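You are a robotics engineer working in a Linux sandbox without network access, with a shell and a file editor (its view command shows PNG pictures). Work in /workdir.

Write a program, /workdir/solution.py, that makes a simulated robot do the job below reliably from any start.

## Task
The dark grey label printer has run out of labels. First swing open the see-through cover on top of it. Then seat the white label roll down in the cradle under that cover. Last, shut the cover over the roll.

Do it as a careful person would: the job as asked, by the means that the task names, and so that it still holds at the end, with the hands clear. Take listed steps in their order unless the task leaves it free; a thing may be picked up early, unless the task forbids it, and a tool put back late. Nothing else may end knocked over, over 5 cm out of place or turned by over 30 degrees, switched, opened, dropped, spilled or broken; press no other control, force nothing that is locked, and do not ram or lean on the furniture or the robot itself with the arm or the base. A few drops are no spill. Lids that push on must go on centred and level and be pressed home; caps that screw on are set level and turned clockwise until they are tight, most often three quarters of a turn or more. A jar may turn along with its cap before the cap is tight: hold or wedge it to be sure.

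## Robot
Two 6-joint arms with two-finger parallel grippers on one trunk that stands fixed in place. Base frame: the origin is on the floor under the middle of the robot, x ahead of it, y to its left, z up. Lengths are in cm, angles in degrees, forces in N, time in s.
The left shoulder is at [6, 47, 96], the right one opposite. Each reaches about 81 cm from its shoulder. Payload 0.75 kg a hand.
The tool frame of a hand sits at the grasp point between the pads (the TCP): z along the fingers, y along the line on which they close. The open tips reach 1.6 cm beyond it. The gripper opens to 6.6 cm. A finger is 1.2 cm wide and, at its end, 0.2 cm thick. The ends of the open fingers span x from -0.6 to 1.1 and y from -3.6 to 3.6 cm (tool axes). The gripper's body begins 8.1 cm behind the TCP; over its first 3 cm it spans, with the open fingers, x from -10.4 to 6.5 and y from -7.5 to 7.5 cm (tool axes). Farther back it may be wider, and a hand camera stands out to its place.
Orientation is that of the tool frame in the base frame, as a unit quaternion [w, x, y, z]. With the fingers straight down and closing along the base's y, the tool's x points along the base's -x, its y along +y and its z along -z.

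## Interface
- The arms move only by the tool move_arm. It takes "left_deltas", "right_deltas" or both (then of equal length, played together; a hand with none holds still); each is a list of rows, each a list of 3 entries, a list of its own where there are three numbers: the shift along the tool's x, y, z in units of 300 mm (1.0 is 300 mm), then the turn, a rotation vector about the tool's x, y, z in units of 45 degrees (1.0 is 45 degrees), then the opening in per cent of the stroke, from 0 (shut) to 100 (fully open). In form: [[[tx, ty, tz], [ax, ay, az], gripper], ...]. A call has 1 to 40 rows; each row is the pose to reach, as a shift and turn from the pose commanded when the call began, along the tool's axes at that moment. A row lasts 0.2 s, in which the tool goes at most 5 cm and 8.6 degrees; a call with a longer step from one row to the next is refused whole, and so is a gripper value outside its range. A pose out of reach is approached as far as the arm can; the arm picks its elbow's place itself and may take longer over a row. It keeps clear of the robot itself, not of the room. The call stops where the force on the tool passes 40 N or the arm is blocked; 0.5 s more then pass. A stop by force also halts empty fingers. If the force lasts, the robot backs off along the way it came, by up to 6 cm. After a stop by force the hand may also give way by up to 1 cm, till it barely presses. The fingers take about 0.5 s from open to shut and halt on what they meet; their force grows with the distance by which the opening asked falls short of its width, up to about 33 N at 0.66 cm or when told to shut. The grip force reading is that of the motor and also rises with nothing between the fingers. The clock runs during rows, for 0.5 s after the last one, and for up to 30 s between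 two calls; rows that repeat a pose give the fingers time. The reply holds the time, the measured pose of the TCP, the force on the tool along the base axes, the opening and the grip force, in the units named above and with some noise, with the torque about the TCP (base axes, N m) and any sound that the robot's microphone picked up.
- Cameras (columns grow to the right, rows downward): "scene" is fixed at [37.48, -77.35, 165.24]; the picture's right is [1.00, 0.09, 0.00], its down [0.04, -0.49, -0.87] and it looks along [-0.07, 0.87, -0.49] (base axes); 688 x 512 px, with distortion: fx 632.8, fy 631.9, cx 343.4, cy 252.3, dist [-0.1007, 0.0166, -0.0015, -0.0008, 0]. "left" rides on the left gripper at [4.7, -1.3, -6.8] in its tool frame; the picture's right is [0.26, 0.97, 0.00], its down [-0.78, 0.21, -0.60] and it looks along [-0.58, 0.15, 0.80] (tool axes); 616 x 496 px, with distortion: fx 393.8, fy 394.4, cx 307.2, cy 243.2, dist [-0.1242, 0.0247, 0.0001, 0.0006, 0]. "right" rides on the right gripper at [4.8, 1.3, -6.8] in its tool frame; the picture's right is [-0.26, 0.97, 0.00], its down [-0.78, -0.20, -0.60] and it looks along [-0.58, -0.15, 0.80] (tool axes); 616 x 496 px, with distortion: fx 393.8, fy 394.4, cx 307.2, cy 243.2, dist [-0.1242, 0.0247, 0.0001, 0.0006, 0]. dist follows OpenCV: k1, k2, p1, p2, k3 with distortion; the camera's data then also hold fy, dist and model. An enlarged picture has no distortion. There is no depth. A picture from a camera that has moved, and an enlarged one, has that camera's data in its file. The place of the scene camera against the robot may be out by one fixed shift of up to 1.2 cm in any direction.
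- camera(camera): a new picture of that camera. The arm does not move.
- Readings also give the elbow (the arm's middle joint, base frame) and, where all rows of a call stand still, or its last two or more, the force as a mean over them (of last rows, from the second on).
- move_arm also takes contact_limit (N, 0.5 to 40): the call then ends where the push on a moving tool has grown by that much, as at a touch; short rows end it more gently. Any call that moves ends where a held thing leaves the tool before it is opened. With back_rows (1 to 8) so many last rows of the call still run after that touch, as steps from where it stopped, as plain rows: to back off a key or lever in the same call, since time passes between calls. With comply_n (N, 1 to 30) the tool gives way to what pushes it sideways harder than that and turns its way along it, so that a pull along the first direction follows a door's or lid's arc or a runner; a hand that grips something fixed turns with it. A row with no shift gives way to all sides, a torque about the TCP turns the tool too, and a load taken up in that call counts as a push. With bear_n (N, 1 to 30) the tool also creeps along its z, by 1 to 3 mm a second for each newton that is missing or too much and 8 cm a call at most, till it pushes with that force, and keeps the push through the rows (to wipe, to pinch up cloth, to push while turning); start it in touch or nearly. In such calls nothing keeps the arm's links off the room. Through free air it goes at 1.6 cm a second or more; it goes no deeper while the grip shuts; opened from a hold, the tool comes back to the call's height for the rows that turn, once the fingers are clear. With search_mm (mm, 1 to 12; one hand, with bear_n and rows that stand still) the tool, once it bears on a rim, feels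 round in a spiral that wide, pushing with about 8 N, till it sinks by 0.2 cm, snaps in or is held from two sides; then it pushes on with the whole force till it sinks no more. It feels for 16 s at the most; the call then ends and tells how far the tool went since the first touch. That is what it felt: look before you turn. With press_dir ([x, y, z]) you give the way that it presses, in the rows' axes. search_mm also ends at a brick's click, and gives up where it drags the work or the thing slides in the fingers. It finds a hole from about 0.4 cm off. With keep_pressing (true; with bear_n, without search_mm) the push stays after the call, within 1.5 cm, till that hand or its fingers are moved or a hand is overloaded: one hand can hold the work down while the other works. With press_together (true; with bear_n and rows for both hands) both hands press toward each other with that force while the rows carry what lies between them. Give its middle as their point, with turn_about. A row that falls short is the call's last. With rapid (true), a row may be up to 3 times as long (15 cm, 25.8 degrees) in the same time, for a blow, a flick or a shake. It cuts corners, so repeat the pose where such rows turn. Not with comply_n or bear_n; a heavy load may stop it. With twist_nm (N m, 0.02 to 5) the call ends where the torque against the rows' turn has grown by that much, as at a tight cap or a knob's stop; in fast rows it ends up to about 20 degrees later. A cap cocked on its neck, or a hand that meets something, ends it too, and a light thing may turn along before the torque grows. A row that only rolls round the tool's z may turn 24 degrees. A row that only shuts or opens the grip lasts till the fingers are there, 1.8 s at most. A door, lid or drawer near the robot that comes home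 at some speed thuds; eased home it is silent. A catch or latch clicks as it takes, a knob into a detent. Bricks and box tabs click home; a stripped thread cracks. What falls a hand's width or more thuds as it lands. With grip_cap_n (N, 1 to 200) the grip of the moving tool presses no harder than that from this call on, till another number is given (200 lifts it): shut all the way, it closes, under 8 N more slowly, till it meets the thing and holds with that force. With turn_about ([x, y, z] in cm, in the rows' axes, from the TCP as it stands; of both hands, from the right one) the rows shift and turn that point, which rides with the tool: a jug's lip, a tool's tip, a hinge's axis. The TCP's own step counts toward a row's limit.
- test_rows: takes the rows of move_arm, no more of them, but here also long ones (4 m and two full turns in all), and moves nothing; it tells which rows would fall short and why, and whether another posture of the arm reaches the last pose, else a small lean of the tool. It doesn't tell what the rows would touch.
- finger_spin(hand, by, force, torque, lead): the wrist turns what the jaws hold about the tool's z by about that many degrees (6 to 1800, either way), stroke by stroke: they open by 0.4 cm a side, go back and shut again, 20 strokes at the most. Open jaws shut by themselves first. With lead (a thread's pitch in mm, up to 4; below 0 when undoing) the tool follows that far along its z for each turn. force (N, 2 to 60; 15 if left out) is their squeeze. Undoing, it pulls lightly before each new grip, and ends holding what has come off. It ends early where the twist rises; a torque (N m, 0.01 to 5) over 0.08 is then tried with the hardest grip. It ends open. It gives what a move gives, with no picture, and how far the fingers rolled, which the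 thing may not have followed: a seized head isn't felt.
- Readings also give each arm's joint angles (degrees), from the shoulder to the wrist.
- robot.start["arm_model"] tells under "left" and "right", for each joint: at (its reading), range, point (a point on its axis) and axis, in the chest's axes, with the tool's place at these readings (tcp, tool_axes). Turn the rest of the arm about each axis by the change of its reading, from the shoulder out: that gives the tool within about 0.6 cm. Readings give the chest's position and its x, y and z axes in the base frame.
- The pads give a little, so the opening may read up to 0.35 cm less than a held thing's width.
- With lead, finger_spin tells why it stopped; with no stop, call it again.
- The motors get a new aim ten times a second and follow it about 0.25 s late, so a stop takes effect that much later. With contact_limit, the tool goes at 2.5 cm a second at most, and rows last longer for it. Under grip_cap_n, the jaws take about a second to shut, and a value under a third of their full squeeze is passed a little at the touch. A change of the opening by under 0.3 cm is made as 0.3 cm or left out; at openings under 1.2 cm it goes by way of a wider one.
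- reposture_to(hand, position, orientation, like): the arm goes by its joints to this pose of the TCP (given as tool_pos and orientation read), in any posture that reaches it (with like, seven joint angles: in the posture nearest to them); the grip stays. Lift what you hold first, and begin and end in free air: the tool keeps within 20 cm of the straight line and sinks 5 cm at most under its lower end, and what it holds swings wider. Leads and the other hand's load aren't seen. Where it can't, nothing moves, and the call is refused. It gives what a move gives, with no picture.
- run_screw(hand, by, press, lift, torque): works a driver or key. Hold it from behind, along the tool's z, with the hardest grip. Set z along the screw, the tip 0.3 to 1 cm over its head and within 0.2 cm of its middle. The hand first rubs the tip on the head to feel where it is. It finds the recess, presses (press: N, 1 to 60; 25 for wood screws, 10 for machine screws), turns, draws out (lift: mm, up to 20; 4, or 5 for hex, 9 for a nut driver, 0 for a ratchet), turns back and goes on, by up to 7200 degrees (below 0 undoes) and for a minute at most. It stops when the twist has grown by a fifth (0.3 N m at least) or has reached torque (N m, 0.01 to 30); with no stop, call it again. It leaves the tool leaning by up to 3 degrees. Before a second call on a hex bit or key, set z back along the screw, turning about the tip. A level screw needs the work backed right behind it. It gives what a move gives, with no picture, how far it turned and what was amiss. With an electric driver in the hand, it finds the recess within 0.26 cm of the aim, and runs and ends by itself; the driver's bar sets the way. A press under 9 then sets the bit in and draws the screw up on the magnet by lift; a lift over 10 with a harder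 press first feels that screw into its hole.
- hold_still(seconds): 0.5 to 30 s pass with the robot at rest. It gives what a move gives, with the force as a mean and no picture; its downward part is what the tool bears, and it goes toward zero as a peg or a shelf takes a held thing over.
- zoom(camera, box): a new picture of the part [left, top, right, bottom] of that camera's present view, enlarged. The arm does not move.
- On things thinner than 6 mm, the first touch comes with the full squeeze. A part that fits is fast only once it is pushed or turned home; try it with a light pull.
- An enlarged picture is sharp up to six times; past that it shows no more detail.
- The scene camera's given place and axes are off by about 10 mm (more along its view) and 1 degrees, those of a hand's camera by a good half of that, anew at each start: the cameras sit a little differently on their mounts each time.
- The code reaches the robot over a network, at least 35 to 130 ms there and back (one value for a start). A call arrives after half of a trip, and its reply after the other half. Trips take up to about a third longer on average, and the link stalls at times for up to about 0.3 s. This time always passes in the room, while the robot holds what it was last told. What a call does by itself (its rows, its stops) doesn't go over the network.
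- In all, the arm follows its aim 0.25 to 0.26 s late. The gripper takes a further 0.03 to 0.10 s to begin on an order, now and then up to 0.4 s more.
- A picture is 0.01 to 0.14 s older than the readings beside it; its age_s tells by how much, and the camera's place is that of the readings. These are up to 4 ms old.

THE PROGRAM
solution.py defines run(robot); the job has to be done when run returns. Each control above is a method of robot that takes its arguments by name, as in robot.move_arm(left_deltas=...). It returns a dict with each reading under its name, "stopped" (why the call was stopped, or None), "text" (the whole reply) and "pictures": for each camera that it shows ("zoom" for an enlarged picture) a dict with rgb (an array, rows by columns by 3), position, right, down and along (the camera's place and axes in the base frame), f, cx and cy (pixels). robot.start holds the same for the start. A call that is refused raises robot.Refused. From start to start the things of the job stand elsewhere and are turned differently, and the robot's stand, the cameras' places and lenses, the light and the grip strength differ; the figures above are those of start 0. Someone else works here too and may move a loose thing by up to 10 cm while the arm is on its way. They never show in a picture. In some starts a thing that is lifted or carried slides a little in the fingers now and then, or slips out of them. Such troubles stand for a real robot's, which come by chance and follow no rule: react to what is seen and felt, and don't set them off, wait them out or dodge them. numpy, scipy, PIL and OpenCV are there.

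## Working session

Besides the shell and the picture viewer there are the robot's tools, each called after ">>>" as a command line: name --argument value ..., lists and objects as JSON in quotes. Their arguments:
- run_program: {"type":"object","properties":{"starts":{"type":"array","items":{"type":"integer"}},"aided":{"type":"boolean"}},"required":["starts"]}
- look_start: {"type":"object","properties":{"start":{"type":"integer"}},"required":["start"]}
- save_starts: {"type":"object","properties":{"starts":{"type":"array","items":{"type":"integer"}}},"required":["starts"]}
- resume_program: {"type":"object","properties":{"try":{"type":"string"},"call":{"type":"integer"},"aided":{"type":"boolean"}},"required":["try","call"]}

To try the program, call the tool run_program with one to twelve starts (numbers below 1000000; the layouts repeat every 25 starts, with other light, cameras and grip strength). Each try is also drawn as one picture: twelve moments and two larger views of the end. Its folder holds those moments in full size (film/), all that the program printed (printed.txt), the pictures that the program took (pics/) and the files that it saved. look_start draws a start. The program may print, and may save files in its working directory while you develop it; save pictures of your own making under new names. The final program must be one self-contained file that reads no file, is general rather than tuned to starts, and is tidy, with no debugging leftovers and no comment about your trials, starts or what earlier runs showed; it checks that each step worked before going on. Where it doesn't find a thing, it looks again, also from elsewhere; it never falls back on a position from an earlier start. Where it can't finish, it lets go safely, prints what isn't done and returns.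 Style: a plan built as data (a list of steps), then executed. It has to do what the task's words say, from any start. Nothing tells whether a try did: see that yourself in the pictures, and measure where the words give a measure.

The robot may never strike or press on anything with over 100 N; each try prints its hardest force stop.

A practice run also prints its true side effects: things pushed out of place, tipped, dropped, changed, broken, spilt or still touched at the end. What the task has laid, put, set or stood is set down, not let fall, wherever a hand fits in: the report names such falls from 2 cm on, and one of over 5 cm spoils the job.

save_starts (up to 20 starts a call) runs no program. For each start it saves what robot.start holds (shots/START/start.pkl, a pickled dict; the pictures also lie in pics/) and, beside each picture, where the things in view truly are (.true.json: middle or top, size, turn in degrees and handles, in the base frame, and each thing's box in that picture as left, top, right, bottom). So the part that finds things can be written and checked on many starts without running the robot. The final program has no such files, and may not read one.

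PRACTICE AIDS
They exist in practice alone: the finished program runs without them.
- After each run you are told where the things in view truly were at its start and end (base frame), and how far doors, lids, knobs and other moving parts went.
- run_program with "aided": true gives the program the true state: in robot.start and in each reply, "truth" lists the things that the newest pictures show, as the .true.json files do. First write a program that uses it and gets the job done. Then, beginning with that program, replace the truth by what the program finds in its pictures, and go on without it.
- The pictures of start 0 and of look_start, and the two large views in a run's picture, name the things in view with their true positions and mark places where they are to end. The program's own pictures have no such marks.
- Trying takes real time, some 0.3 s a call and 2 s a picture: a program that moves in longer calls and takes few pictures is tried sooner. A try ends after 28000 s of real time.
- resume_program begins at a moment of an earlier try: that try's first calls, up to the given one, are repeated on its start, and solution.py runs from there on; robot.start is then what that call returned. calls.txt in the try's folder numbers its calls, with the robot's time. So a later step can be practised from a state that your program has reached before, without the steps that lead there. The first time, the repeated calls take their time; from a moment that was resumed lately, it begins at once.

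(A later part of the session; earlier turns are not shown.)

View /workdir/v/a.png

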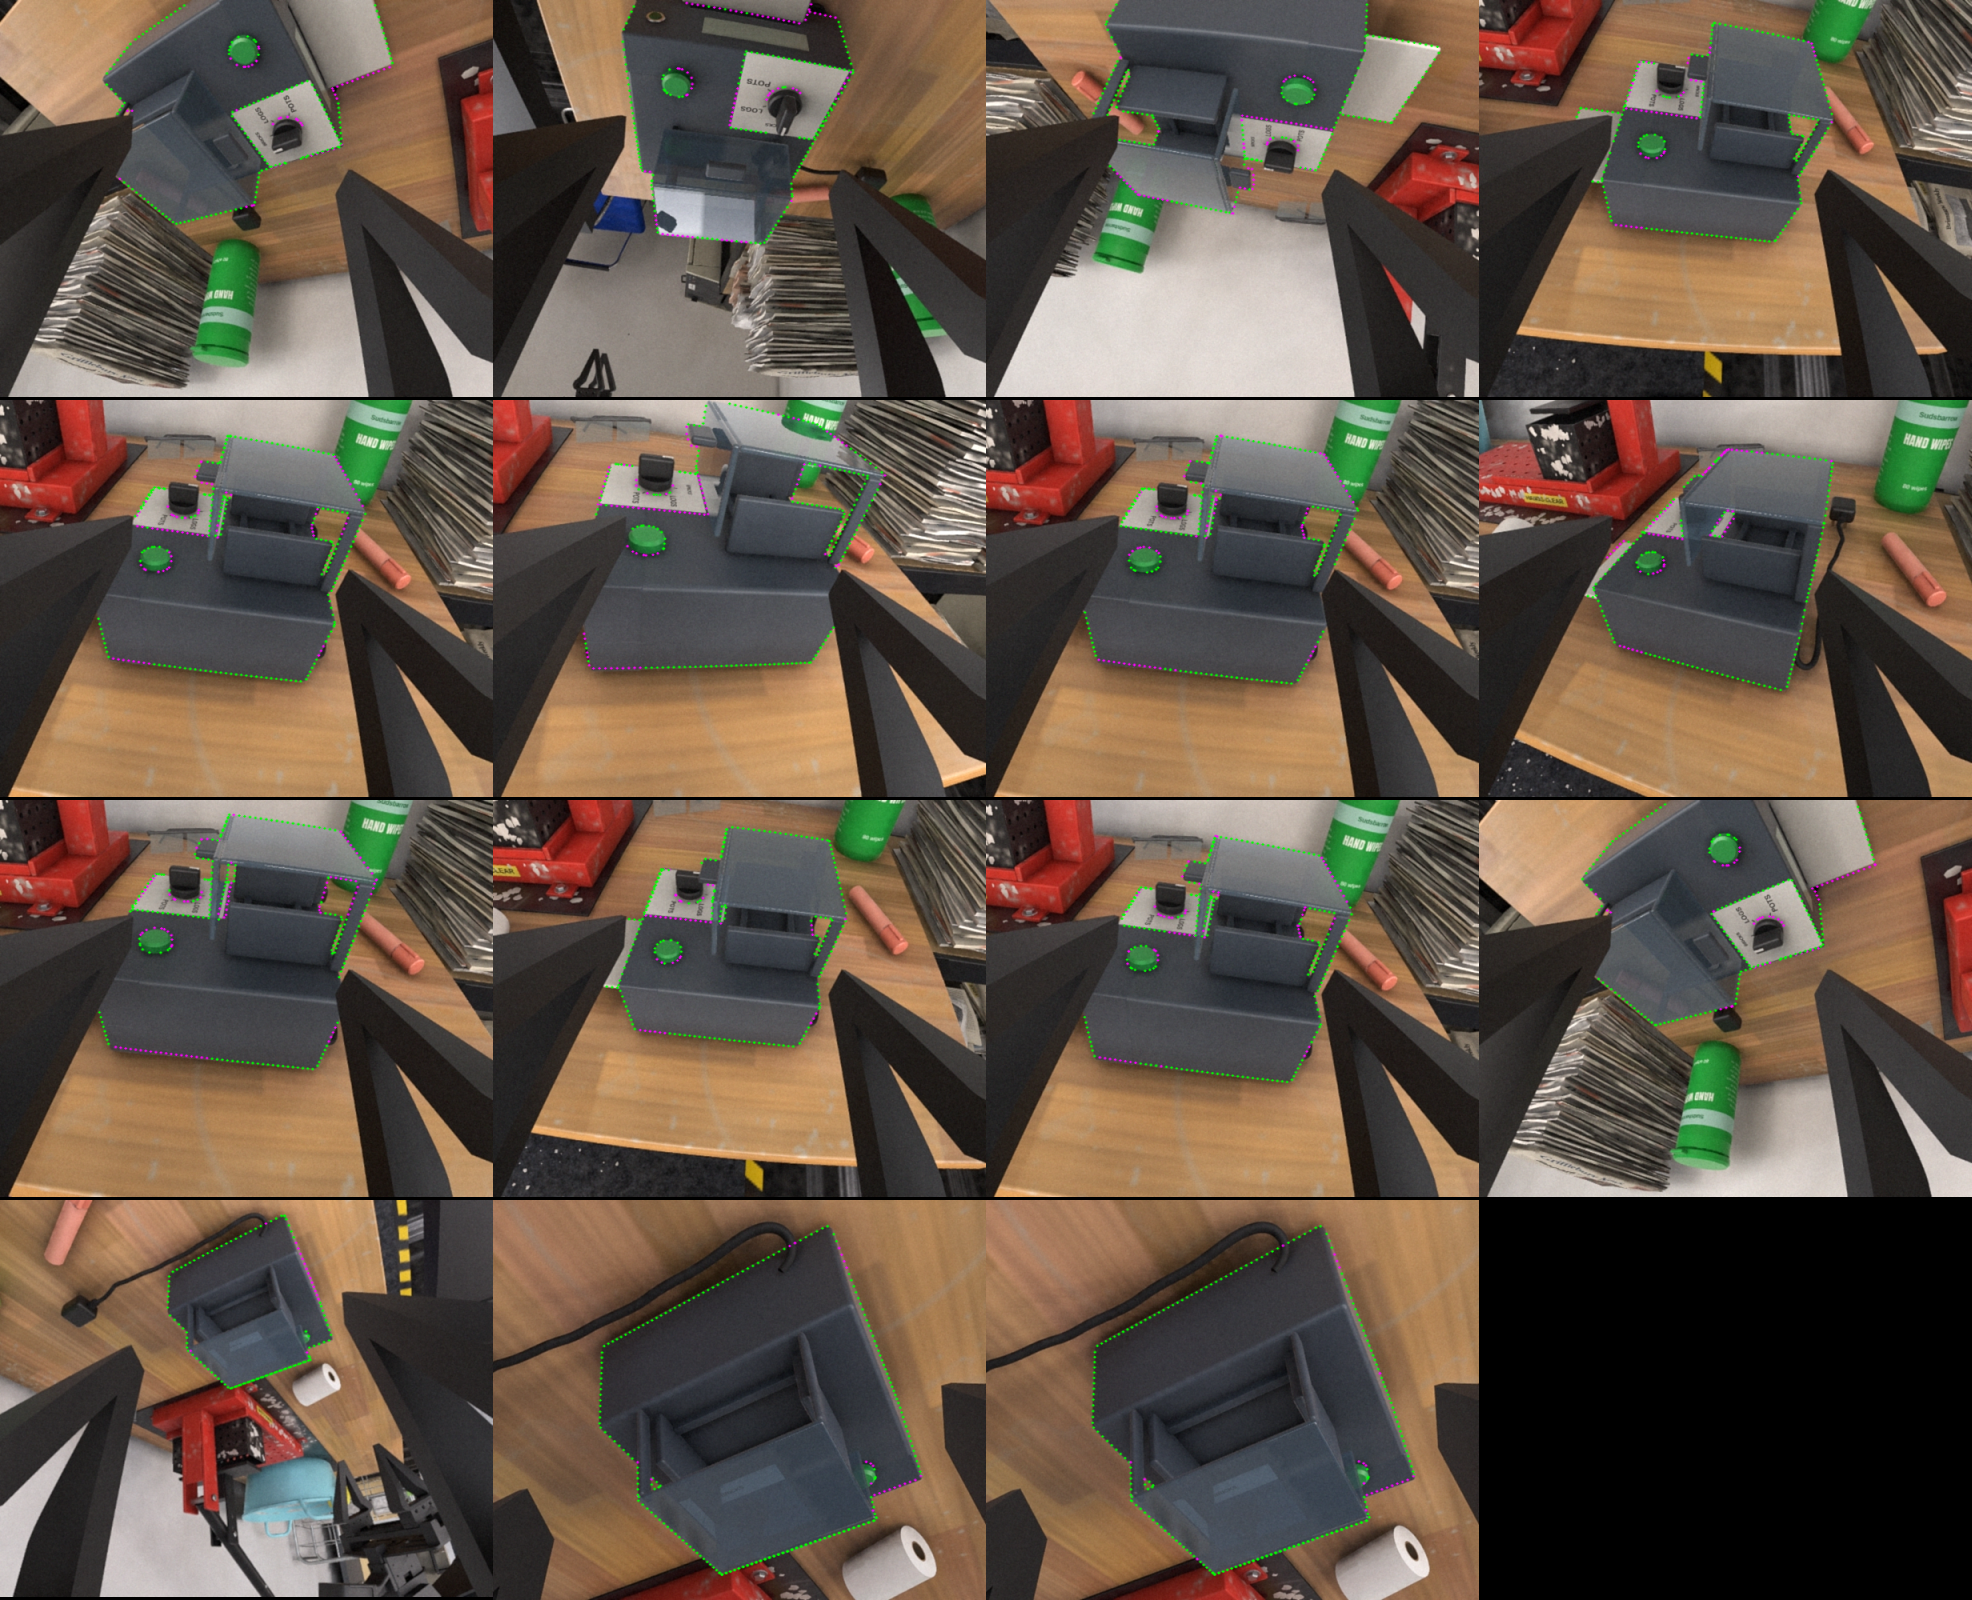

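```bash
cd /workdir; ls; ls dev runs; cat dev/base.py; cat dev/kin.py; cat dev/mk.sh
```

```text
dev
mont.py
pics
runs
shots
solution.py
start0
summ.py
v
dev:
ba.py
bacams.pkl
base.py
ex1.py
ex2.py
ex3.py
ex4.py
ex5.py
fit1.pkl
fit2.pkl
geo.py
kin.py
mk.sh
models.py
r1.py
t1.py
t2.py
t3.py
t4.py
vis.py

runs:
002_start0
003_start0
003_start15
003_start16
003_start3
003_start6
003_start8
004_start8
005_start1
006_start0
006_start15
006_start4
006_start8
import pickle, json
import numpy as np, cv2
from scipy.spatial.transform import Rotation as Rot
np.set_printoptions(precision=2, suppress=True, linewidth=200)

def unit(v):
    v=np.asarray(v,float); return v/np.linalg.norm(v)
def quat_R(q):
    return Rot.from_quat([q[1],q[2],q[3],q[0]]).as_matrix()
def R_quat(R):
    x,y,z,w=Rot.from_matrix(R).as_quat(); return [float(w),float(x),float(y),float(z)]
def rv(v,deg=None):
    v=np.asarray(v,float)
    if deg is not None: v=unit(v)*np.radians(deg)
    return Rot.from_rotvec(v).as_matrix()
def logR(R): return Rot.from_matrix(R).as_rotvec()
def frame(z,y):
    z=unit(z); y=np.asarray(y,float); y=unit(y-z*(y@z)); return np.column_stack([np.cross(y,z),y,z])
def radial(p,pitch,roll=0,sh=(6,47)):
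    d=unit([p[0]-sh[0],p[1]-sh[1],0]); a=np.radians(pitch)
    z=d*np.sin(a)+np.array([0,0,-np.cos(a)]); y=np.cross([0,0,1],d)
    return frame(z,y)@rv([0,0,1],roll) if roll else frame(z,y)

class Arm:
    def __init__(s,robot,side,last=None):
        s.robot=robot; s.side=side; s.last=last or robot.start
        s.p,s.R=s.read(); s.grip=100
    def read(s):
        return np.array(s.last[s.side+'_tool_pos'],float),quat_R(s.last[s.side+'_orientation'])
    def show(s,tag=''):
        r=s.last; p,R=s.read(); k=s.side+'_'
        print(tag,'t',r['time_s'],'pos',p,'err',p-s.p,'rot',np.degrees(logR(R@s.R.T)),'F',r[k+'contact_force'],'w',r[k+'gripper_width'],'gf',r[k+'finger_force'],'q',r[k+'joint angles'],'stop',r['stopped'])
    def path(s,poses,grip=None,step=3.0,turn=7.0,hold=0,**kw):
        if grip is not None: s.grip=grip
        pts=[]; p0,R0=s.p,s.R
        for p,R in poses:
            p=np.asarray(p,float); w=logR(R0.T@R)
            n=max(1,int(np.ceil(max(np.linalg.norm(p-p0)/step,np.degrees(np.linalg.norm(w))/turn))))
            pts+=[(p0+(p-p0)*i/n,R0@rv(w*i/n)) for i in range(1,n+1)]
            p0,R0=p,R
        pts+=[pts[-1]]*hold
        while pts:
            n=0
            while n<min(40,len(pts)) and np.linalg.norm(logR(s.R.T@pts[n][1]))<2.8: n+=1
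            chunk,pts=pts[:n],pts[n:]
            rows=[[(s.R.T@(p-s.p)/30).tolist(),(np.degrees(logR(s.R.T@R))/45).tolist(),s.grip] for p,R in chunk]
            s.last=s.robot.move_arm(**{s.side+'_deltas':rows},**kw)
            s.p,s.R=chunk[-1]
            if s.last['stopped']: break
        return s.last
    def go(s,p,R=None,**kw):
        return s.path([(p,s.R if R is None else R)],**kw)

def truth(r,name):
    for t in r['truth'] if isinstance(r['truth'],list) else r['truth']['things']:
        if t['name']==name: return t

def cam_axes(c): return np.array([c['right'],c['down'],c['along']],float)
def project(c,X):
    Y=(np.atleast_2d(X)-c['position'])@cam_axes(c).T
    x,y=Y[:,0]/Y[:,2],Y[:,1]/Y[:,2]
    if c.get('dist') is not None:
        k1,k2,p1,p2,k3=c['dist']; r=x*x+y*y; g=1+k1*r+k2*r*r+k3*r**3
        x,y=x*g+2*p1*x*y+p2*(r+2*x*x),y*g+p1*(r+2*y*y)+2*p2*x*y
    return np.c_[c['f']*x+c['cx'],c.get('fy',c['f'])*y+c['cy']]
def rays(c,uv):
    uv=np.atleast_2d(np.asarray(uv,float))
    K=np.array([[c['f'],0,c['cx']],[0,c.get('fy',c['f']),c['cy']],[0,0,1]])
    d=np.asarray(c['dist'],float) if c.get('dist') is not None else np.zeros(5)
    xy=cv2.undistortPointsIter(uv.reshape(-1,1,2),K,d,None,None,(3,30,1e-7)).reshape(-1,2)
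    r=np.c_[xy,np.ones(len(xy))]@cam_axes(c)
    return r/np.linalg.norm(r,axis=1,keepdims=True)
def on_z(c,uv,z):
    r=rays(c,uv); return c['position']+r*((z-c['position'][2])/r[:,2])[:,None]
def zoom_at(robot,name,c,X,half):
    u=project(c,X)[0]; h,w=c['rgb'].shape[:2]
    a=half*c['f']/np.linalg.norm(X-c['position']); b=a*h/w
    u=np.clip(u,[a,b],[w-a,h-b])
    return robot.zoom(camera=name,box=[int(u[0]-a),int(u[1]-b),int(u[0]+a),int(u[1]+b)])['pictures']['zoom']
from base import *
class Kin:
    def __init__(s,m,chest=(0,0,96)):
        s.idx=[i for i in range(7) if np.linalg.norm(m['axis'][i])>0.5]
        s.at=np.array(m['at'])[s.idx]; s.rng=np.array(m['range'])[s.idx]
        s.pt=np.array(m['point'])[s.idx]+chest; s.ax=np.array([unit(m['axis'][i]) for i in s.idx])
        s.tcp=np.array(m['tcp'])+chest; s.R=Rot.from_matrix(np.array(m['tool_axes']).T).as_matrix()
    def fk(s,q):
        R=np.eye(3); t=np.zeros(3); P=[];A=[]
        for i in range(6):
            P.append(R@s.pt[i]+t); A.append(R@s.ax[i])
            Q=rv(s.ax[i]*np.radians(q[i]-s.at[i]))
            t=t+R@(s.pt[i]-Q@s.pt[i]); R=R@Q
        return R@s.tcp+t,R@s.R,np.array(P),np.array(A)
    def ik(s,p,R,q0,it=60):
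        q=np.array(q0,float)
        for _ in range(it):
            a,B,P,A=s.fk(q)
            e=np.r_[p-a,20*logR(R@B.T)]
            if np.linalg.norm(e)<0.01: break
            J=np.vstack([np.cross(A,a-P).T,20*A.T])
            dq=np.degrees(np.linalg.solve(J.T@J+0.5*np.eye(6),J.T@e))
            dq*=min(1,20/np.abs(dq).max())
            q=np.clip(q+dq,s.rng[:,0],s.rng[:,1])
        return q,np.linalg.norm(e)
    def solve(s,p,R,ref=None):
        """Joint angles with the wrist bent forward (fifth joint positive)."""
        best=None
        w=p-20*R[:,2]-s.pt[1]
        a=np.degrees(np.arctan2(w[1],w[0]))*s.ax[0][2]
        for q4 in (0,-80,80):
            for q6 in (0,-110,110):
                q,e=s.ik(p,R,[a,15,70,q4,60,q6])
                if e<0.05 and q[4]>0: return q,e
                if best is None or e<best[1]: best=(q,e)
        return best
def tz(yaw,down): 
    a,b=np.radians([yaw,down]); return np.array([np.cos(a)*np.cos(b),np.sin(a)*np.cos(b),-np.sin(b)])
def joints(A): return np.array(A.last[A.side+'_joint angles'])[[0,1,3,4,5,6]]
def swing(A,K,p,R,**kw):
    q0,_=K.ik(A.p,A.R,joints(A)); q1,e=K.solve(p,R); assert e<0.05,(q1,e)
    n=int(np.abs(q1-q0).max()/4)+2
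    poses=[K.fk(q0+(q1-q0)*t)[:2] for t in np.linspace(0,1,n)[1:]]
    print('swing',q0,q1,'minz',min(x[0][2] for x in poses))
    return A.path(poses,**kw)
#!/bin/bash
cd /workdir/dev; cat "$@" | grep -v '^from \(base\|kin\|vis\) import' > ../solution.py
```

```bash
cd /workdir/dev; cat geo.py; cat vis.py; cat models.py
```

```text
import cv2
import numpy as np
from scipy.optimize import least_squares
from scipy.spatial import ConvexHull
from scipy.spatial.transform import Rotation

X, Y, Z = np.eye(3)


# ---------------------------------------------------------------- geometry

def unit(v):
    v = np.asarray(v, float)
    return v / np.linalg.norm(v, axis=-1, keepdims=True)


def pose(place=(0, 0, 0), axes=np.eye(3)):
    T = np.eye(4)
    T[:3, :3], T[:3, 3] = axes, place
    return T


def turn(degrees, about=(0, 0, 0)):
    """The turn by a rotation vector (degrees) about a point."""
    R = Rotation.from_rotvec(np.asarray(degrees, float), degrees=True).as_matrix()
    return pose(about - R @ about, R)


def turn_of(T):
    return Rotation.from_matrix(T[:3, :3]).as_rotvec(degrees=True)


def inv(T):
    return pose(-T[:3, :3].T @ T[:3, 3], T[:3, :3].T)


def apply(T, points):
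    return np.asarray(points, float) @ T[:3, :3].T + T[:3, 3]


def aim(place, z, y):
    """The pose at a place with the given z axis and its y axis as near to y as can be."""
    z = unit(z)
    y = unit(y - z * np.dot(y, z))
    return pose(place, np.column_stack([np.cross(y, z), y, z]))


def heading(yaw, down=0.0):
    yaw, down = np.radians([yaw, down])
    return np.array([np.cos(yaw) * np.cos(down), np.sin(yaw) * np.cos(down), -np.sin(down)])


def gap(A, B):
    """Distance (cm) and angle (degrees) between two poses."""
    return np.linalg.norm(A[:3, 3] - B[:3, 3]), np.linalg.norm(turn_of(inv(A) @ B))


def blend(A, B, share):
    axes = A[:3, :3] @ turn(share * turn_of(inv(A) @ B))[:3, :3]
    return pose(A[:3, 3] + share * (B[:3, 3] - A[:3, 3]), axes)


def angle_between(a, b):
    return np.degrees(np.arccos(np.clip(np.dot(unit(a), unit(b)), -1, 1)))
from geo import *

# ---------------------------------------------------------------- shapes

class Part:
    """A convex piece of a thing, with the kind of surface it shows."""

    def __init__(self, kind, points, traced=True):
        self.kind, self.traced = kind, traced
        hull = ConvexHull(points)
        face = np.repeat(np.arange(len(hull.simplices)), 3)
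        other = hull.neighbors.ravel()
        ends = hull.points[hull.simplices[:, [[1, 2], [0, 2], [0, 1]]].reshape(-1, 2)]
        self.corners = hull.points[hull.vertices]
        self.edges = ends[face < other]
        self.sides = hull.equations[np.c_[face, other][face < other]]
        self.planes = np.unique(hull.equations.round(5), axis=0)

    def moved(self, T):
        part = object.__new__(Part)
        part.kind, part.traced = self.kind, self.traced
        part.corners, part.edges = apply(T, self.corners), apply(T, self.edges)
        part.sides, part.planes = self.sides @ inv(T), self.planes @ inv(T)
        return part

    def outline(self, eye, spacing):
        """Points on the outline seen from the eye, and the outward direction at each."""
        facing = self.sides @ np.append(eye, 1) > 0
        a, b = self.edges[facing[:, 0] != facing[:, 1]].transpose(1, 0, 2)
        spans = np.linalg.norm(unit(a - eye) - unit(b - eye), axis=1)
        stops = np.cumsum(spans)
        at = np.arange(spacing / 2, spans.sum(), spacing)
        i = np.searchsorted(stops, at)
        points = b[i] + (a[i] - b[i]) * ((stops[i] - at) / spans[i])[:, None]
        out = unit(np.cross(a[i] - eye, b[i] - eye))
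        out *= np.sign(np.sum(out * (points - self.corners.mean(0)), axis=1))[:, None]
        return points, out

    def hit(self, eye, points):
        """Where each ray from the eye enters the part (1 at the point; inf for a miss)."""
        slope = (points - eye) @ self.planes[:, :3].T
        t = -(self.planes @ np.append(eye, 1)) / np.where(abs(slope) < 1e-9, 1e-9, slope)
        enter = np.where(slope <= -1e-9, t, 0).max(1, initial=0)
        return np.where(enter < np.where(slope > -1e-9, t, np.inf).min(1), enter, np.inf)


def box(xs, ys, zs, rounding=0.0):
    corners = np.array([[x, y, z] for x in xs for y in ys for z in zs], float)
    if not rounding:
        return corners
    octant = unit([[1, 0, 0], [0, 1, 0], [0, 0, 1], [2, 1, 0], [1, 2, 0],
                   [2, 0, 1], [1, 0, 2], [0, 2, 1], [0, 1, 2]])
    signs = np.sign(corners - corners.mean(0))
    return (corners[:, None] + rounding * signs[:, None] * (octant - 1)).reshape(-1, 3)


def lathe(profile, at=(0, 0), sides=24):
    """A round solid about an upright axis, from (radius, height) pairs."""
    a = np.linspace(0, 2 * np.pi, sides, endpoint=False)
    return np.vstack([np.c_[at[0] + r * np.cos(a), at[1] + r * np.sin(a), np.full(sides, z)]
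                      for r, z in profile])


def placed(parts, T):
    return [part.moved(T) for part in parts]


# ---------------------------------------------------------------- pictures

KINDS = ["wood", "dark", "white", "green", "glass", "core", "robot"]
WOOD, DARK, WHITE, GREEN, GLASS, CORE, ROBOT = range(len(KINDS))

# For a surface in front of another: the mix of red, green and blue that is higher in front.
CONTRAST = {
    (DARK, WOOD): (-1.0, 0.0, 0.8), (GLASS, WOOD): (-1.0, 0.0, 0.9),
    (WHITE, WOOD): (-0.3, 0.2, 0.8), (WHITE, DARK): (0.3, 0.3, 0.3),
    (WHITE, GLASS): (0.3, 0.3, 0.3),
    (DARK, WHITE): (-0.3, -0.3, -0.3), (GLASS, WHITE): (-0.6, -0.3, 0.0),
    (GREEN, DARK): (-0.4, 1.0, -0.6), (CORE, WHITE): (-0.2, -0.3, -0.5),
    (ROBOT, WOOD): (-0.7, -0.3, 0.0),
}


def ramp(value, low, high):
    return np.clip((value - low) / (high - low), 0, 1)


class View:
    """A picture with its lens and the pose of its camera."""

    def __init__(self, picture):
        self.rgb = np.asarray(picture["rgb"], np.float32)
        self.size = np.array(self.rgb.shape[1::-1])
        self.focal = np.array([picture["f"], picture.get("fy", picture["f"])], float)
        self.middle = np.array([picture["cx"], picture["cy"]], float)
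        self.dist = np.array(picture.get("dist", np.zeros(5)), float)
        self.pose = aim(picture["position"], picture["along"], np.array(picture["down"], float))
        self.smooth = cv2.GaussianBlur(self.rgb, (0, 0), 1.0)
        self.likeness = self._likeness()

    def _likeness(self):
        """How much each pixel looks like each kind of surface."""
        r, g, b = np.moveaxis(self.smooth, 2, 0)
        total = r + g + b + 15
        warm, green = (r - b) / total, (g - np.maximum(r, b)) / total
        wood = ramp(warm, 0.10, 0.17) * ramp(g / total, 0.24, 0.28) * ramp(-green, 0.0, 0.03)
        level = np.median(total[wood > 0.9]) if (wood > 0.9).sum() > 500 else 350
        plain = ramp(-warm, -0.15, -0.09) * ramp(-green, -0.10, -0.04)
        bright = ramp(total / level, 0.62, 0.95)
        maps = {WOOD: wood, DARK: plain * (1 - bright), WHITE: plain * bright,
                GREEN: ramp(green, 0.06, 0.14), GLASS: plain * (1 - 0.5 * bright),
                CORE: 1 - plain * bright, ROBOT: plain * (1 - ramp(total / level, 0.4, 0.7))}
        return np.stack([maps[kind] for kind in range(len(KINDS))])

    @property
    def eye(self):
        return self.pose[:3, 3]

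    def project(self, points):
        local = apply(inv(self.pose), points)
        depth = np.maximum(local[..., 2], 1e-3)
        x, y = np.clip(local[..., 0] / depth, -1.4, 1.4), np.clip(local[..., 1] / depth, -1.4, 1.4)
        k1, k2, p1, p2, k3 = self.dist
        r = x * x + y * y
        gain = 1 + r * (k1 + r * (k2 + r * k3))
        bent = np.stack([x * gain + 2 * p1 * x * y + p2 * (r + 2 * x * x),
                         y * gain + 2 * p2 * x * y + p1 * (r + 2 * y * y)], axis=-1)
        return bent * self.focal + self.middle

    def shows(self, pixels, margin=2):
        return np.all((pixels >= margin) & (pixels < self.size - 1 - margin), axis=-1)


class Outline:
    """The visible edges of a shape in a view, as points with the surfaces on their two sides."""

    def __init__(self, view, parts, others=(), spacing=6.0, margin=3):
        everything = list(parts) + list(others)
        rows = []
        for part in parts:
            if not part.traced:
                continue
            points, out = part.outline(view.eye, spacing / view.focal[0])
            inside = view.shows(view.project(points), margin)
            points, out = points[inside], out[inside]
            pixel = np.linalg.norm(points - view.eye, axis=1)[:, None] / view.focal[0]
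            behind = np.full(len(points), WOOD)
            nearest = np.full(len(points), np.inf)
            free = np.ones(len(points), bool)
            for other in everything:
                if other is part:
                    continue
                at = other.hit(view.eye, points + 2 * pixel * out)
                if not (other.kind == GLASS and part in ROLL_THROUGH):
                    free &= np.minimum(at, other.hit(view.eye, points - 2 * pixel * out)) > 1 - 8 / view.focal[0]
                behind = np.where(at < nearest, other.kind, behind)
                nearest = np.minimum(at, nearest)
            free &= np.array([(part.kind, kind) in CONTRAST for kind in behind], bool)
            rows.append((points[free], out[free], np.full(free.sum(), part.kind), behind[free]))
        self.view = view
        self.points, self.out, self.front, self.behind = (np.concatenate(c) for c in zip(*rows))

    def find_edges(self, reach):
        """Looks across the outline for the strongest matching edge; gives pixels, normals, hits."""
        view = self.view
        pixels = view.project(self.points)
        along = view.project(self.points + 0.01 * np.cross(self.out, unit(self.points - view.eye))) - pixels
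        along = unit(along)
        normal = np.c_[along[:, 1], -along[:, 0]]
        normal *= np.sign(np.sum(normal * (view.project(self.points + 0.01 * self.out) - pixels), 1))[:, None]
        steps = np.arange(-reach - 2, reach + 2.1, 0.5)
        mix = np.array([CONTRAST[pair] for pair in zip(self.front, self.behind)], np.float32)
        profile = 0
        for side in (-1.5, 0, 1.5):
            grid = ((pixels + side * along)[:, None] + steps[:, None] * normal[:, None]).astype(np.float32)
            colours = cv2.remap(view.smooth, grid, None, cv2.INTER_LINEAR, borderMode=cv2.BORDER_REPLICATE)
            profile = profile + np.einsum("nsc,nc->ns", colours, mix) / 3
        drop, steps = profile[:, :-4] - profile[:, 4:], steps[2:-2]
        peak = (drop[:, 1:-1] >= drop[:, :-2]) & (drop[:, 1:-1] > drop[:, 2:])
        merit = np.where(peak, drop[:, 1:-1], 0) * np.exp(-0.7 * (steps[1:-1] / reach) ** 2)
        best, n = merit.argmax(1) + 1, np.arange(len(pixels))
        before, top, after = drop[n, best - 1], drop[n, best], drop[n, best + 1]
        shift = steps[best] + 0.25 * (before - after) / np.minimum(before - 2 * top + after, -1e-6)
        found = (merit.max(1) > 0) & (top > 4)
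        return pixels + np.where(found, shift, 0)[:, None] * normal, normal, found

ROLL_THROUGH = ()

def nudge(step, about):
    """The small move given by a turn (degrees) about a point and a shift."""
    return pose(step[3:]) @ turn(step[:3], about)


def contrast_score(outline, moves, depths=(0.25, 0.7, 1.5)):
    """For each move of the shape, how well the surfaces on both sides of its outline match."""
    view = outline.view
    pair = outline.front * len(KINDS) + outline.behind
    weight = np.bincount(pair)[pair] ** -0.5
    take = np.unique(np.linspace(0, len(pair) - 1, 160).astype(int))
    depth = np.resize(depths, len(take))[:, None]
    front, behind, weight = outline.front[take], outline.behind[take], weight[take]
    score = 0
    for side in (-1, 1):
        points = outline.points[take] + side * depth * outline.out[take]
        pixels = view.project(points @ moves[:, :3, :3].transpose(0, 2, 1) + moves[:, None, :3, 3])
        u, v = np.moveaxis(np.clip(pixels + 0.5, 0, view.size - 1).astype(int), 2, 0)
        like, unlike = (front, behind) if side < 0 else (behind, front)
        score = score + (view.likeness[like, v, u] - view.likeness[unlike, v, u]) * view.shows(pixels, 0)
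    return score @ weight / (2 * weight.sum())


def search(view, parts, T, spread, others=(), rounds=9):
    """The pose near T, within about the spread (3 turns, 3 shifts), that matches the view best."""
    about = apply(T, np.vstack([part.corners for part in parts]).mean(0))
    outline = Outline(view, placed(parts, T), others, margin=-60)
    if len(outline.points) < 20:
        return T, 0.0
    random = np.random.default_rng(0)
    spread = np.asarray(spread, float)
    steps = random.normal(size=(2500, 6)) * spread
    for i in range(rounds):
        R = Rotation.from_rotvec(steps[:, :3], degrees=True).as_matrix()
        moves = np.tile(np.eye(4), (len(steps), 1, 1))
        moves[:, :3, :3], moves[:, :3, 3] = R, steps[:, 3:] + about - R @ about
        score = contrast_score(outline, moves) - 0.004 * np.sum((steps / spread) ** 2, axis=1)
        order = np.argsort(-score)[:25]
        best = steps[order]
        steps = np.vstack([best, np.repeat(best, 24, 0) + random.normal(size=(600, 6)) * spread * 0.4 * 0.72 ** i])
    return nudge(best[0], about) @ T, score[order[0]]


def refine(views, parts, T, spread, others=(), reaches=(10, 6, 4, 3, 2), anchor=None):
    """Lays the shape's outline on the edges in the views; gives the pose and the share that fits."""
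    anchor = T if anchor is None else anchor
    about = apply(anchor, np.vstack([part.corners for part in parts]).mean(0))
    step = np.r_[turn_of(T @ inv(anchor)), apply(T @ inv(anchor), about) - about]
    share = 0.0
    for reach in reaches:
        matches, count = [], 0
        for view in views:
            outline = Outline(view, placed(parts, T), others)
            if len(outline.points):
                pixels, normals, found = outline.find_edges(reach)
                count += len(found)
                points = apply(anchor @ inv(T), outline.points[found])
                matches.append((view, points, pixels[found], normals[found]))
        if sum(len(match[1]) for match in matches) < 15:
            return T, 0.0

        def misses(step):
            move = nudge(step, about)
            return np.concatenate([np.sum((view.project(apply(move, points)) - pixels) * normals, 1)
                                   for view, points, pixels, normals in matches])

        def costs(step):
            scale = 0.3 * reach
            miss = misses(step)
            return np.r_[0.5 * np.sign(miss) * scale * np.sqrt(np.log1p((miss / scale) ** 2)), step / spread]

        step = least_squares(costs, step, x_scale=spread, method="lm", max_nfev=120).x
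        T = nudge(step, about) @ anchor
        share = np.sum(abs(misses(step)) < 1.2) / count
    return T, share
from vis import *
D0=dict(bx=8.5,by0=0.,by1=17.,bz=-7.7,br=0.25,px0=0.2,px1=8.2,py0=9.,py1=17.,pz=0.03,btr=1.15,btz=0.6,btr2=0.95,
        cx=5.5,cy0=0.,cy1=9.6,cz=7.2,wz=1.7,tx=1.5,ty=11.3,tz0=5.5,tz1=6.1,yx=5.,yy=23.5,yz=-5.2,kx=4.8,ky0=0.9,ky1=8.6,kz=4.0,dr=1.5,dz=0.7,ox=5.5,oy=0.8)
def printer(d=D0):
    g=type('D',(),d)
    body=[Part(DARK,box((-g.bx,g.bx),(g.by0,g.by1),(g.bz,0),g.br)),
      Part(WHITE,box((g.px0,g.px1),(g.py0,g.py1),(0,g.pz))),
      Part(GREEN,lathe([(g.btr,0),(g.btr,g.btz),(g.btr2,0.8)],(-4.5,13.5))),
      Part(DARK,lathe([(g.dr,0),(g.dr,g.dz),(g.dr-0.2,g.dz+0.2)],(4.2,13))),
      Part(DARK,lathe([(1.7,0.9),(1.7,2.6)],(4.2,13),10),False),
      Part(WHITE,box((-g.yx,g.yx),(17,g.yy),(g.yz-0.3,g.yz))),
      Part(DARK,box((-g.kx,-4.2),(g.ky0,g.ky1),(0,g.kz),0.15)),
      Part(DARK,box((4.2,g.kx),(g.ky0,g.ky1),(0,g.kz),0.15))]
    cover=[Part(GLASS,box((-g.cx,g.cx),(g.cy0,g.cy1),(g.cz-0.3,g.cz))),
      Part(GLASS,box((-g.cx,g.cx),(g.cy1-0.3,g.cy1),(g.wz,g.cz))),
      Part(DARK,box((-g.tx,g.tx),(g.cy1,g.ty),(g.tz0,g.tz1),0.15)),
      Part(DARK,box((-g.ox,-g.ox+0.4),(0,g.oy),(0.1,6.9))),
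      Part(DARK,box((g.ox-0.4,g.ox),(0,g.oy),(0.1,6.9)))]
    return body,cover
BODY,COVER=printer()
def swung(a): return turn([a,0,0],np.array([0,0,0.5]))
def draw(view,parts,others=(),img=None,reach=2):
    im=view.rgb.astype(np.uint8).copy() if img is None else img
    o=Outline(view,parts,others)
    if not len(o.points): return im
    px,n,f=o.find_edges(reach); p0=view.project(o.points)
    for a,b,k in zip(p0,px,f):
        ok=k and np.linalg.norm(a-b)<1.2
        cv2.circle(im,tuple(int(round(v*8)) for v in a),8,(0,255,0) if ok else (255,0,255),-1,cv2.LINE_AA,3)
    return im
def tool_pose(r,side):
    w,x,y,z=r[side+'_orientation']
    return pose(r[side+'_tool_pos'],Rotation.from_quat([x,y,z,w]).as_matrix())
F0=dict(xa=-0.22,xb=0.77,y0=-0.01,t=0.2,z=1.63,xa2=-2.33,xb2=1.93,yi=0.59,yo=2.76,yo2=2.76)
def finger_pts(w,s,d=F0):
    g=type('D',(),d); h=w/2+g.y0
    p=np.array([[g.xa,h,g.z],[g.xb,h,g.z],[g.xa,h+g.t,g.z],[g.xb,h+g.t,g.z],
      [g.xa2,h+g.yi,-4.2],[g.xb2,h+g.yi,-4.2],[g.xa2,h+g.yo2,-4.2],[g.xb2,h+g.yo,-4.2]])
    return p*[1,s,1]
def fingers(w,d=F0):
    return [Part(ROBOT,finger_pts(w,s,d)) for s in (1,-1)]+[Part(ROBOT,box((-3.2,3.0),(s*(w/2+0.3),s*(w/2+2.8)),(-8,-4.2),0.8),False) for s in (1,-1)]
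```

```bash
cd /workdir/dev; cat ex5.py; cat t4.py; cat t3.py; cat ../mont.py
```

```text
def campose(eye,target,side,yhint,up=15):
    # tool pose whose camera looks at the target (target 'up' degrees above the image middle)
    sg=1 if side=='left' else -1
    C=np.array([[0.26*sg,0.97,0],[-0.78,0.21*sg,-0.60],[-0.58,0.15*sg,0.80]])
    d=unit(C[2]*np.cos(np.radians(up))-C[1]*np.sin(np.radians(up)))
    A=frame(d,[0,1,0]); B=frame(np.array(target)-eye,yhint); R=B@A.T
    return eye-R@np.array([4.7,-1.3*sg,-6.8]),R
def run(robot):
    L=Arm(robot,'left'); K=Kin(robot.start['arm_model']['left'])
    Rr=Arm(robot,'right'); KR=Kin(robot.start['arm_model']['right'])
    cov=truth(robot.start,'label printer roll cover'); P=np.array(cov['pivot'])-[0,0,.5]
    sc=robot.start['pictures']['scene']
    log=[]
    def pic(A,tag):
        r=robot.camera(camera=A.side); log.append((tag,A.side,{k:v for k,v in A.last.items() if k not in('pictures','truth')},r['pictures'][A.side]))
    def visit(A,K,eye,target,yh,tag,up=15,**kw):
        p,R=campose(P+eye,P+target,A.side,yh,up)
        q,e=K.solve(p,R)
        if e>0.05: print('no',tag,q,e); return
        swing(A,K,p,R,hold=3,**kw); A.show(tag); pic(A,tag)
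    visit(L,K,[-6,22,26],[0,11,0],[0,1,0],'a')
    visit(L,K,[-12,22,24],[0,11,0],[0.6,0.8,0],'b')
    visit(L,K,[-2,30,20],[0,11,0],[1,0,0],'c')
    visit(L,K,[-14,14,24],[0,10,0],[0.3,1,0],'d')
    visit(L,K,[-22,14,16],[0,10,0],[0,1,0],'e')
    visit(L,K,[-22,12,20],[0,10,0],[0,-1,0],'f')
    visit(L,K,[-22,10,14],[0,10,2],[0,-1,0],'g')
    visit(L,K,[-20,16,12],[0,10,2],[0,-1,0],'h')
    visit(L,K,[-22,10,14],[0,10,2],[0,-1,0],'g2')
    visit(L,K,[-22,2,16],[0,10,2],[0,-1,0],'i')
    visit(L,K,[-22,10,14],[0,10,2],[0,-1,0],'g3')
    visit(L,K,[-22,10,22],[0,10,2],[0,-1,0],'j')
    visit(L,K,[-22,10,14],[0,10,2],[0,-1,0],'g4')
    visit(L,K,[-12,22,24],[0,11,0],[0.6,0.8,0],'b2')
    visit(Rr,KR,[-10,-22,28],[0,6,2],[-1,0.3,0],'r1')
    log.append(('rz','right',log[-1][2],robot.zoom(camera='right',box=[150,10,450,250])['pictures']['zoom']))
    visit(Rr,KR,[-4,-18,28],[0,6,2],[-1,0.1,0],'r2')
    log.append(('rz','right',log[-1][2],robot.zoom(camera='right',box=[150,10,450,250])['pictures']['zoom']))
    pickle.dump((P,robot.start['arm_model'],log),open('log.pkl','wb'))
import pickle,time,sys
sys.path.insert(0,'..')
from mont import sheet
from models import *
np.set_printoptions(precision=2, suppress=True, linewidth=200)
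SP=np.array([.6,.6,.6,.55,.55,.55]); out=[]; ims=[]
for s in (8,0,4,15):
    P,am,log=pickle.load(open(f'../runs/006_start{s}/log.pkl','rb')); T0=pose(P)
    d=pickle.load(open(f'../shots/{s}/start.pkl','rb'))
    vs=[]
    for r,p in [(d,d['pictures']['left'])]+[(x[2],x[3]) for x in log[:4]]:
        v=View(p); v.pose=inv(tool_pose(r,'left'))@v.pose; vs.append(v)
    F=fingers(6.6); M,sc=search(vs[0],F[:2],np.eye(4),SP); M,sh=refine(vs,F,M,SP,anchor=np.eye(4))
    print('mount',s,sc,sh,turn_of(M),apply(M,vs[0].eye)-vs[0].eye)
    for tag,side,r,p in log:
        v=View(p); H=tool_pose(r,side)
        if side=='left': v.pose=H@inv(M)@inv(H)@v.pose
        oth=placed(F,H); S=np.array([4,4,4,2,2,2.])
        T,sc=search(v,BODY+COVER,T0,S,oth); T,sh=refine([v],BODY+COVER,T,S,oth,anchor=T0)
        Ht=T0@inv(T)@H
        print(tag,'%.2f %.2f'%(sc,sh),'rot',turn_of(Ht@inv(H)),'tcp',Ht[:3,3]-H[:3,3])
        out.append((s,tag,side,r,p,v.pose,T,Ht,am))
        if s in(8,) : ims.append(draw(v,placed(BODY+COVER,T),oth))
sheet(ims,4,'../v/a.png',0.8)
pickle.dump(out,open('fit2.pkl','wb'))
import pickle,time,sys
sys.path.insert(0,'..')
from mont import sheet
from models import *
np.set_printoptions(precision=2, suppress=True, linewidth=200)
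data=[]
for s in range(20):
    d=pickle.load(open(f'../shots/{s}/start.pkl','rb')); v=View(d['pictures']['left']); v.pose=inv(tool_pose(d,'left'))@v.pose
    if s<4: print(v.pose[:3].ravel(),v.focal,v.middle,v.dist,v.size)
    data.append([(v,d['left_gripper_width'])])
l=pickle.load(open('../runs/005_start1/log.pkl','rb'))
for g,r,p in l[:4]:
    v=View(p); v.pose=inv(tool_pose(r,'left'))@v.pose; data[1].append((v,r['left_gripper_width']))
SP=np.array([.5,.5,.5,.4,.4,.4])
Ts=[]
for D in data:
    v,w=D[0]; T,sc=search(v,fingers(w)[:2],np.eye(4),SP); T,sh=refine([v],fingers(w)[:2],T,SP,anchor=np.eye(4)); Ts.append(T)
d=dict(F0); keys=[k for k in d if k not in('yo2',)]
for it,reach in enumerate([10,8,6,4,3,2]):
    M=[]
    for k,D in enumerate(data):
        for v,w in D:
            P=fingers(w,d)
            for j,s in enumerate((1,-1)):
                o=Outline(v,placed([P[j]],Ts[k]),placed(P[:j]+P[j+1:],Ts[k]))
                px,n,f=o.find_edges(reach); loc=apply(inv(Ts[k]),o.points); f&=loc[:,2]>-3
                V=finger_pts(w,s,d); pairs=[(a,b) for a in range(8) for b in range(a)]
                A=V[[a for a,b in pairs]];B=V[[b for a,b in pairs]]
                t=np.clip(np.einsum('nek,ek->ne',loc[:,None]-A,B-A)/np.sum((B-A)**2,1),0,1)
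                e=np.linalg.norm(A+t[...,None]*(B-A)-loc[:,None],axis=2).argmin(1); t=t[np.arange(len(e)),e]
                W=np.zeros((len(e),8)); W[np.arange(len(e)),np.array(pairs)[e,0]]=1-t; W[np.arange(len(e)),np.array(pairs)[e,1]]=t
                M.append((k,v,w,s,W[f],px[f],n[f]))
    def res(x):
        dd=dict(d); dd.update(zip(keys,x[120:])); r=[]
        for k,v,w,s,W,px,n in M:
            m=np.sum((v.project(apply(nudge(x[6*k:6*k+6],v.eye),W@finger_pts(w,s,dd)))-px)*n,1); c=0.3*reach
            r.append(np.sign(m)*c*np.sqrt(np.log1p((m/c)**2)))
        r.append((x[:120].reshape(20,6)/SP).ravel()); r.append([(dd['z']-1.6)*30])
        return np.concatenate(r)
    x0=np.r_[np.concatenate([np.r_[turn_of(T),apply(T,D[0][0].eye)-D[0][0].eye] for T,D in zip(Ts,data)]),[d[k] for k in keys]]
    s=least_squares(res,x0,max_nfev=8); d.update(zip(keys,s.x[120:])); Ts=[nudge(s.x[6*k:6*k+6],data[k][0][0].eye) for k in range(20)]
    print(reach,np.sqrt(np.mean(s.fun**2)),{k:round(float(v),3) for k,v in d.items()})
x=s.x[:120].reshape(20,6); print(x.mean(0),x.std(0)); print(x[:6])
sheet([draw(v,placed(fingers(w,d),Ts[1])) for v,w in data[1][1:]]+[draw(data[k][0][0],placed(fingers(6.6,d),Ts[k])) for k in (2,9)],3,'../v/a.png')
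import sys,pickle,numpy as np,cv2
def sheet(ims,cols,out,scale=1.0):
    ims=[cv2.resize(i,None,fx=scale,fy=scale,interpolation=cv2.INTER_AREA) if scale!=1 else i for i in ims]
    h=max(i.shape[0] for i in ims);w=max(i.shape[1] for i in ims)
    rows=(len(ims)+cols-1)//cols
    S=np.zeros((rows*h,cols*w,3),np.uint8)
    for k,i in enumerate(ims):
        S[k//cols*h:k//cols*h+i.shape[0],k%cols*w:k%cols*w+i.shape[1]]=i
    cv2.imwrite(out,S[:,:,::-1])
if __name__=='__main__':
    for g in range(0,20,6):
        ims=[]
        for s in range(g,min(g+6,20)):
            d=pickle.load(open(f'shots/{s}/start.pkl','rb'))
            i=d['pictures']['scene']['rgb'].copy()
            cv2.putText(i,str(s),(10,30),0,1,(255,255,0),2)
            ims.append(i)
        sheet(ims,3,f'v/scene{g}.png')
```

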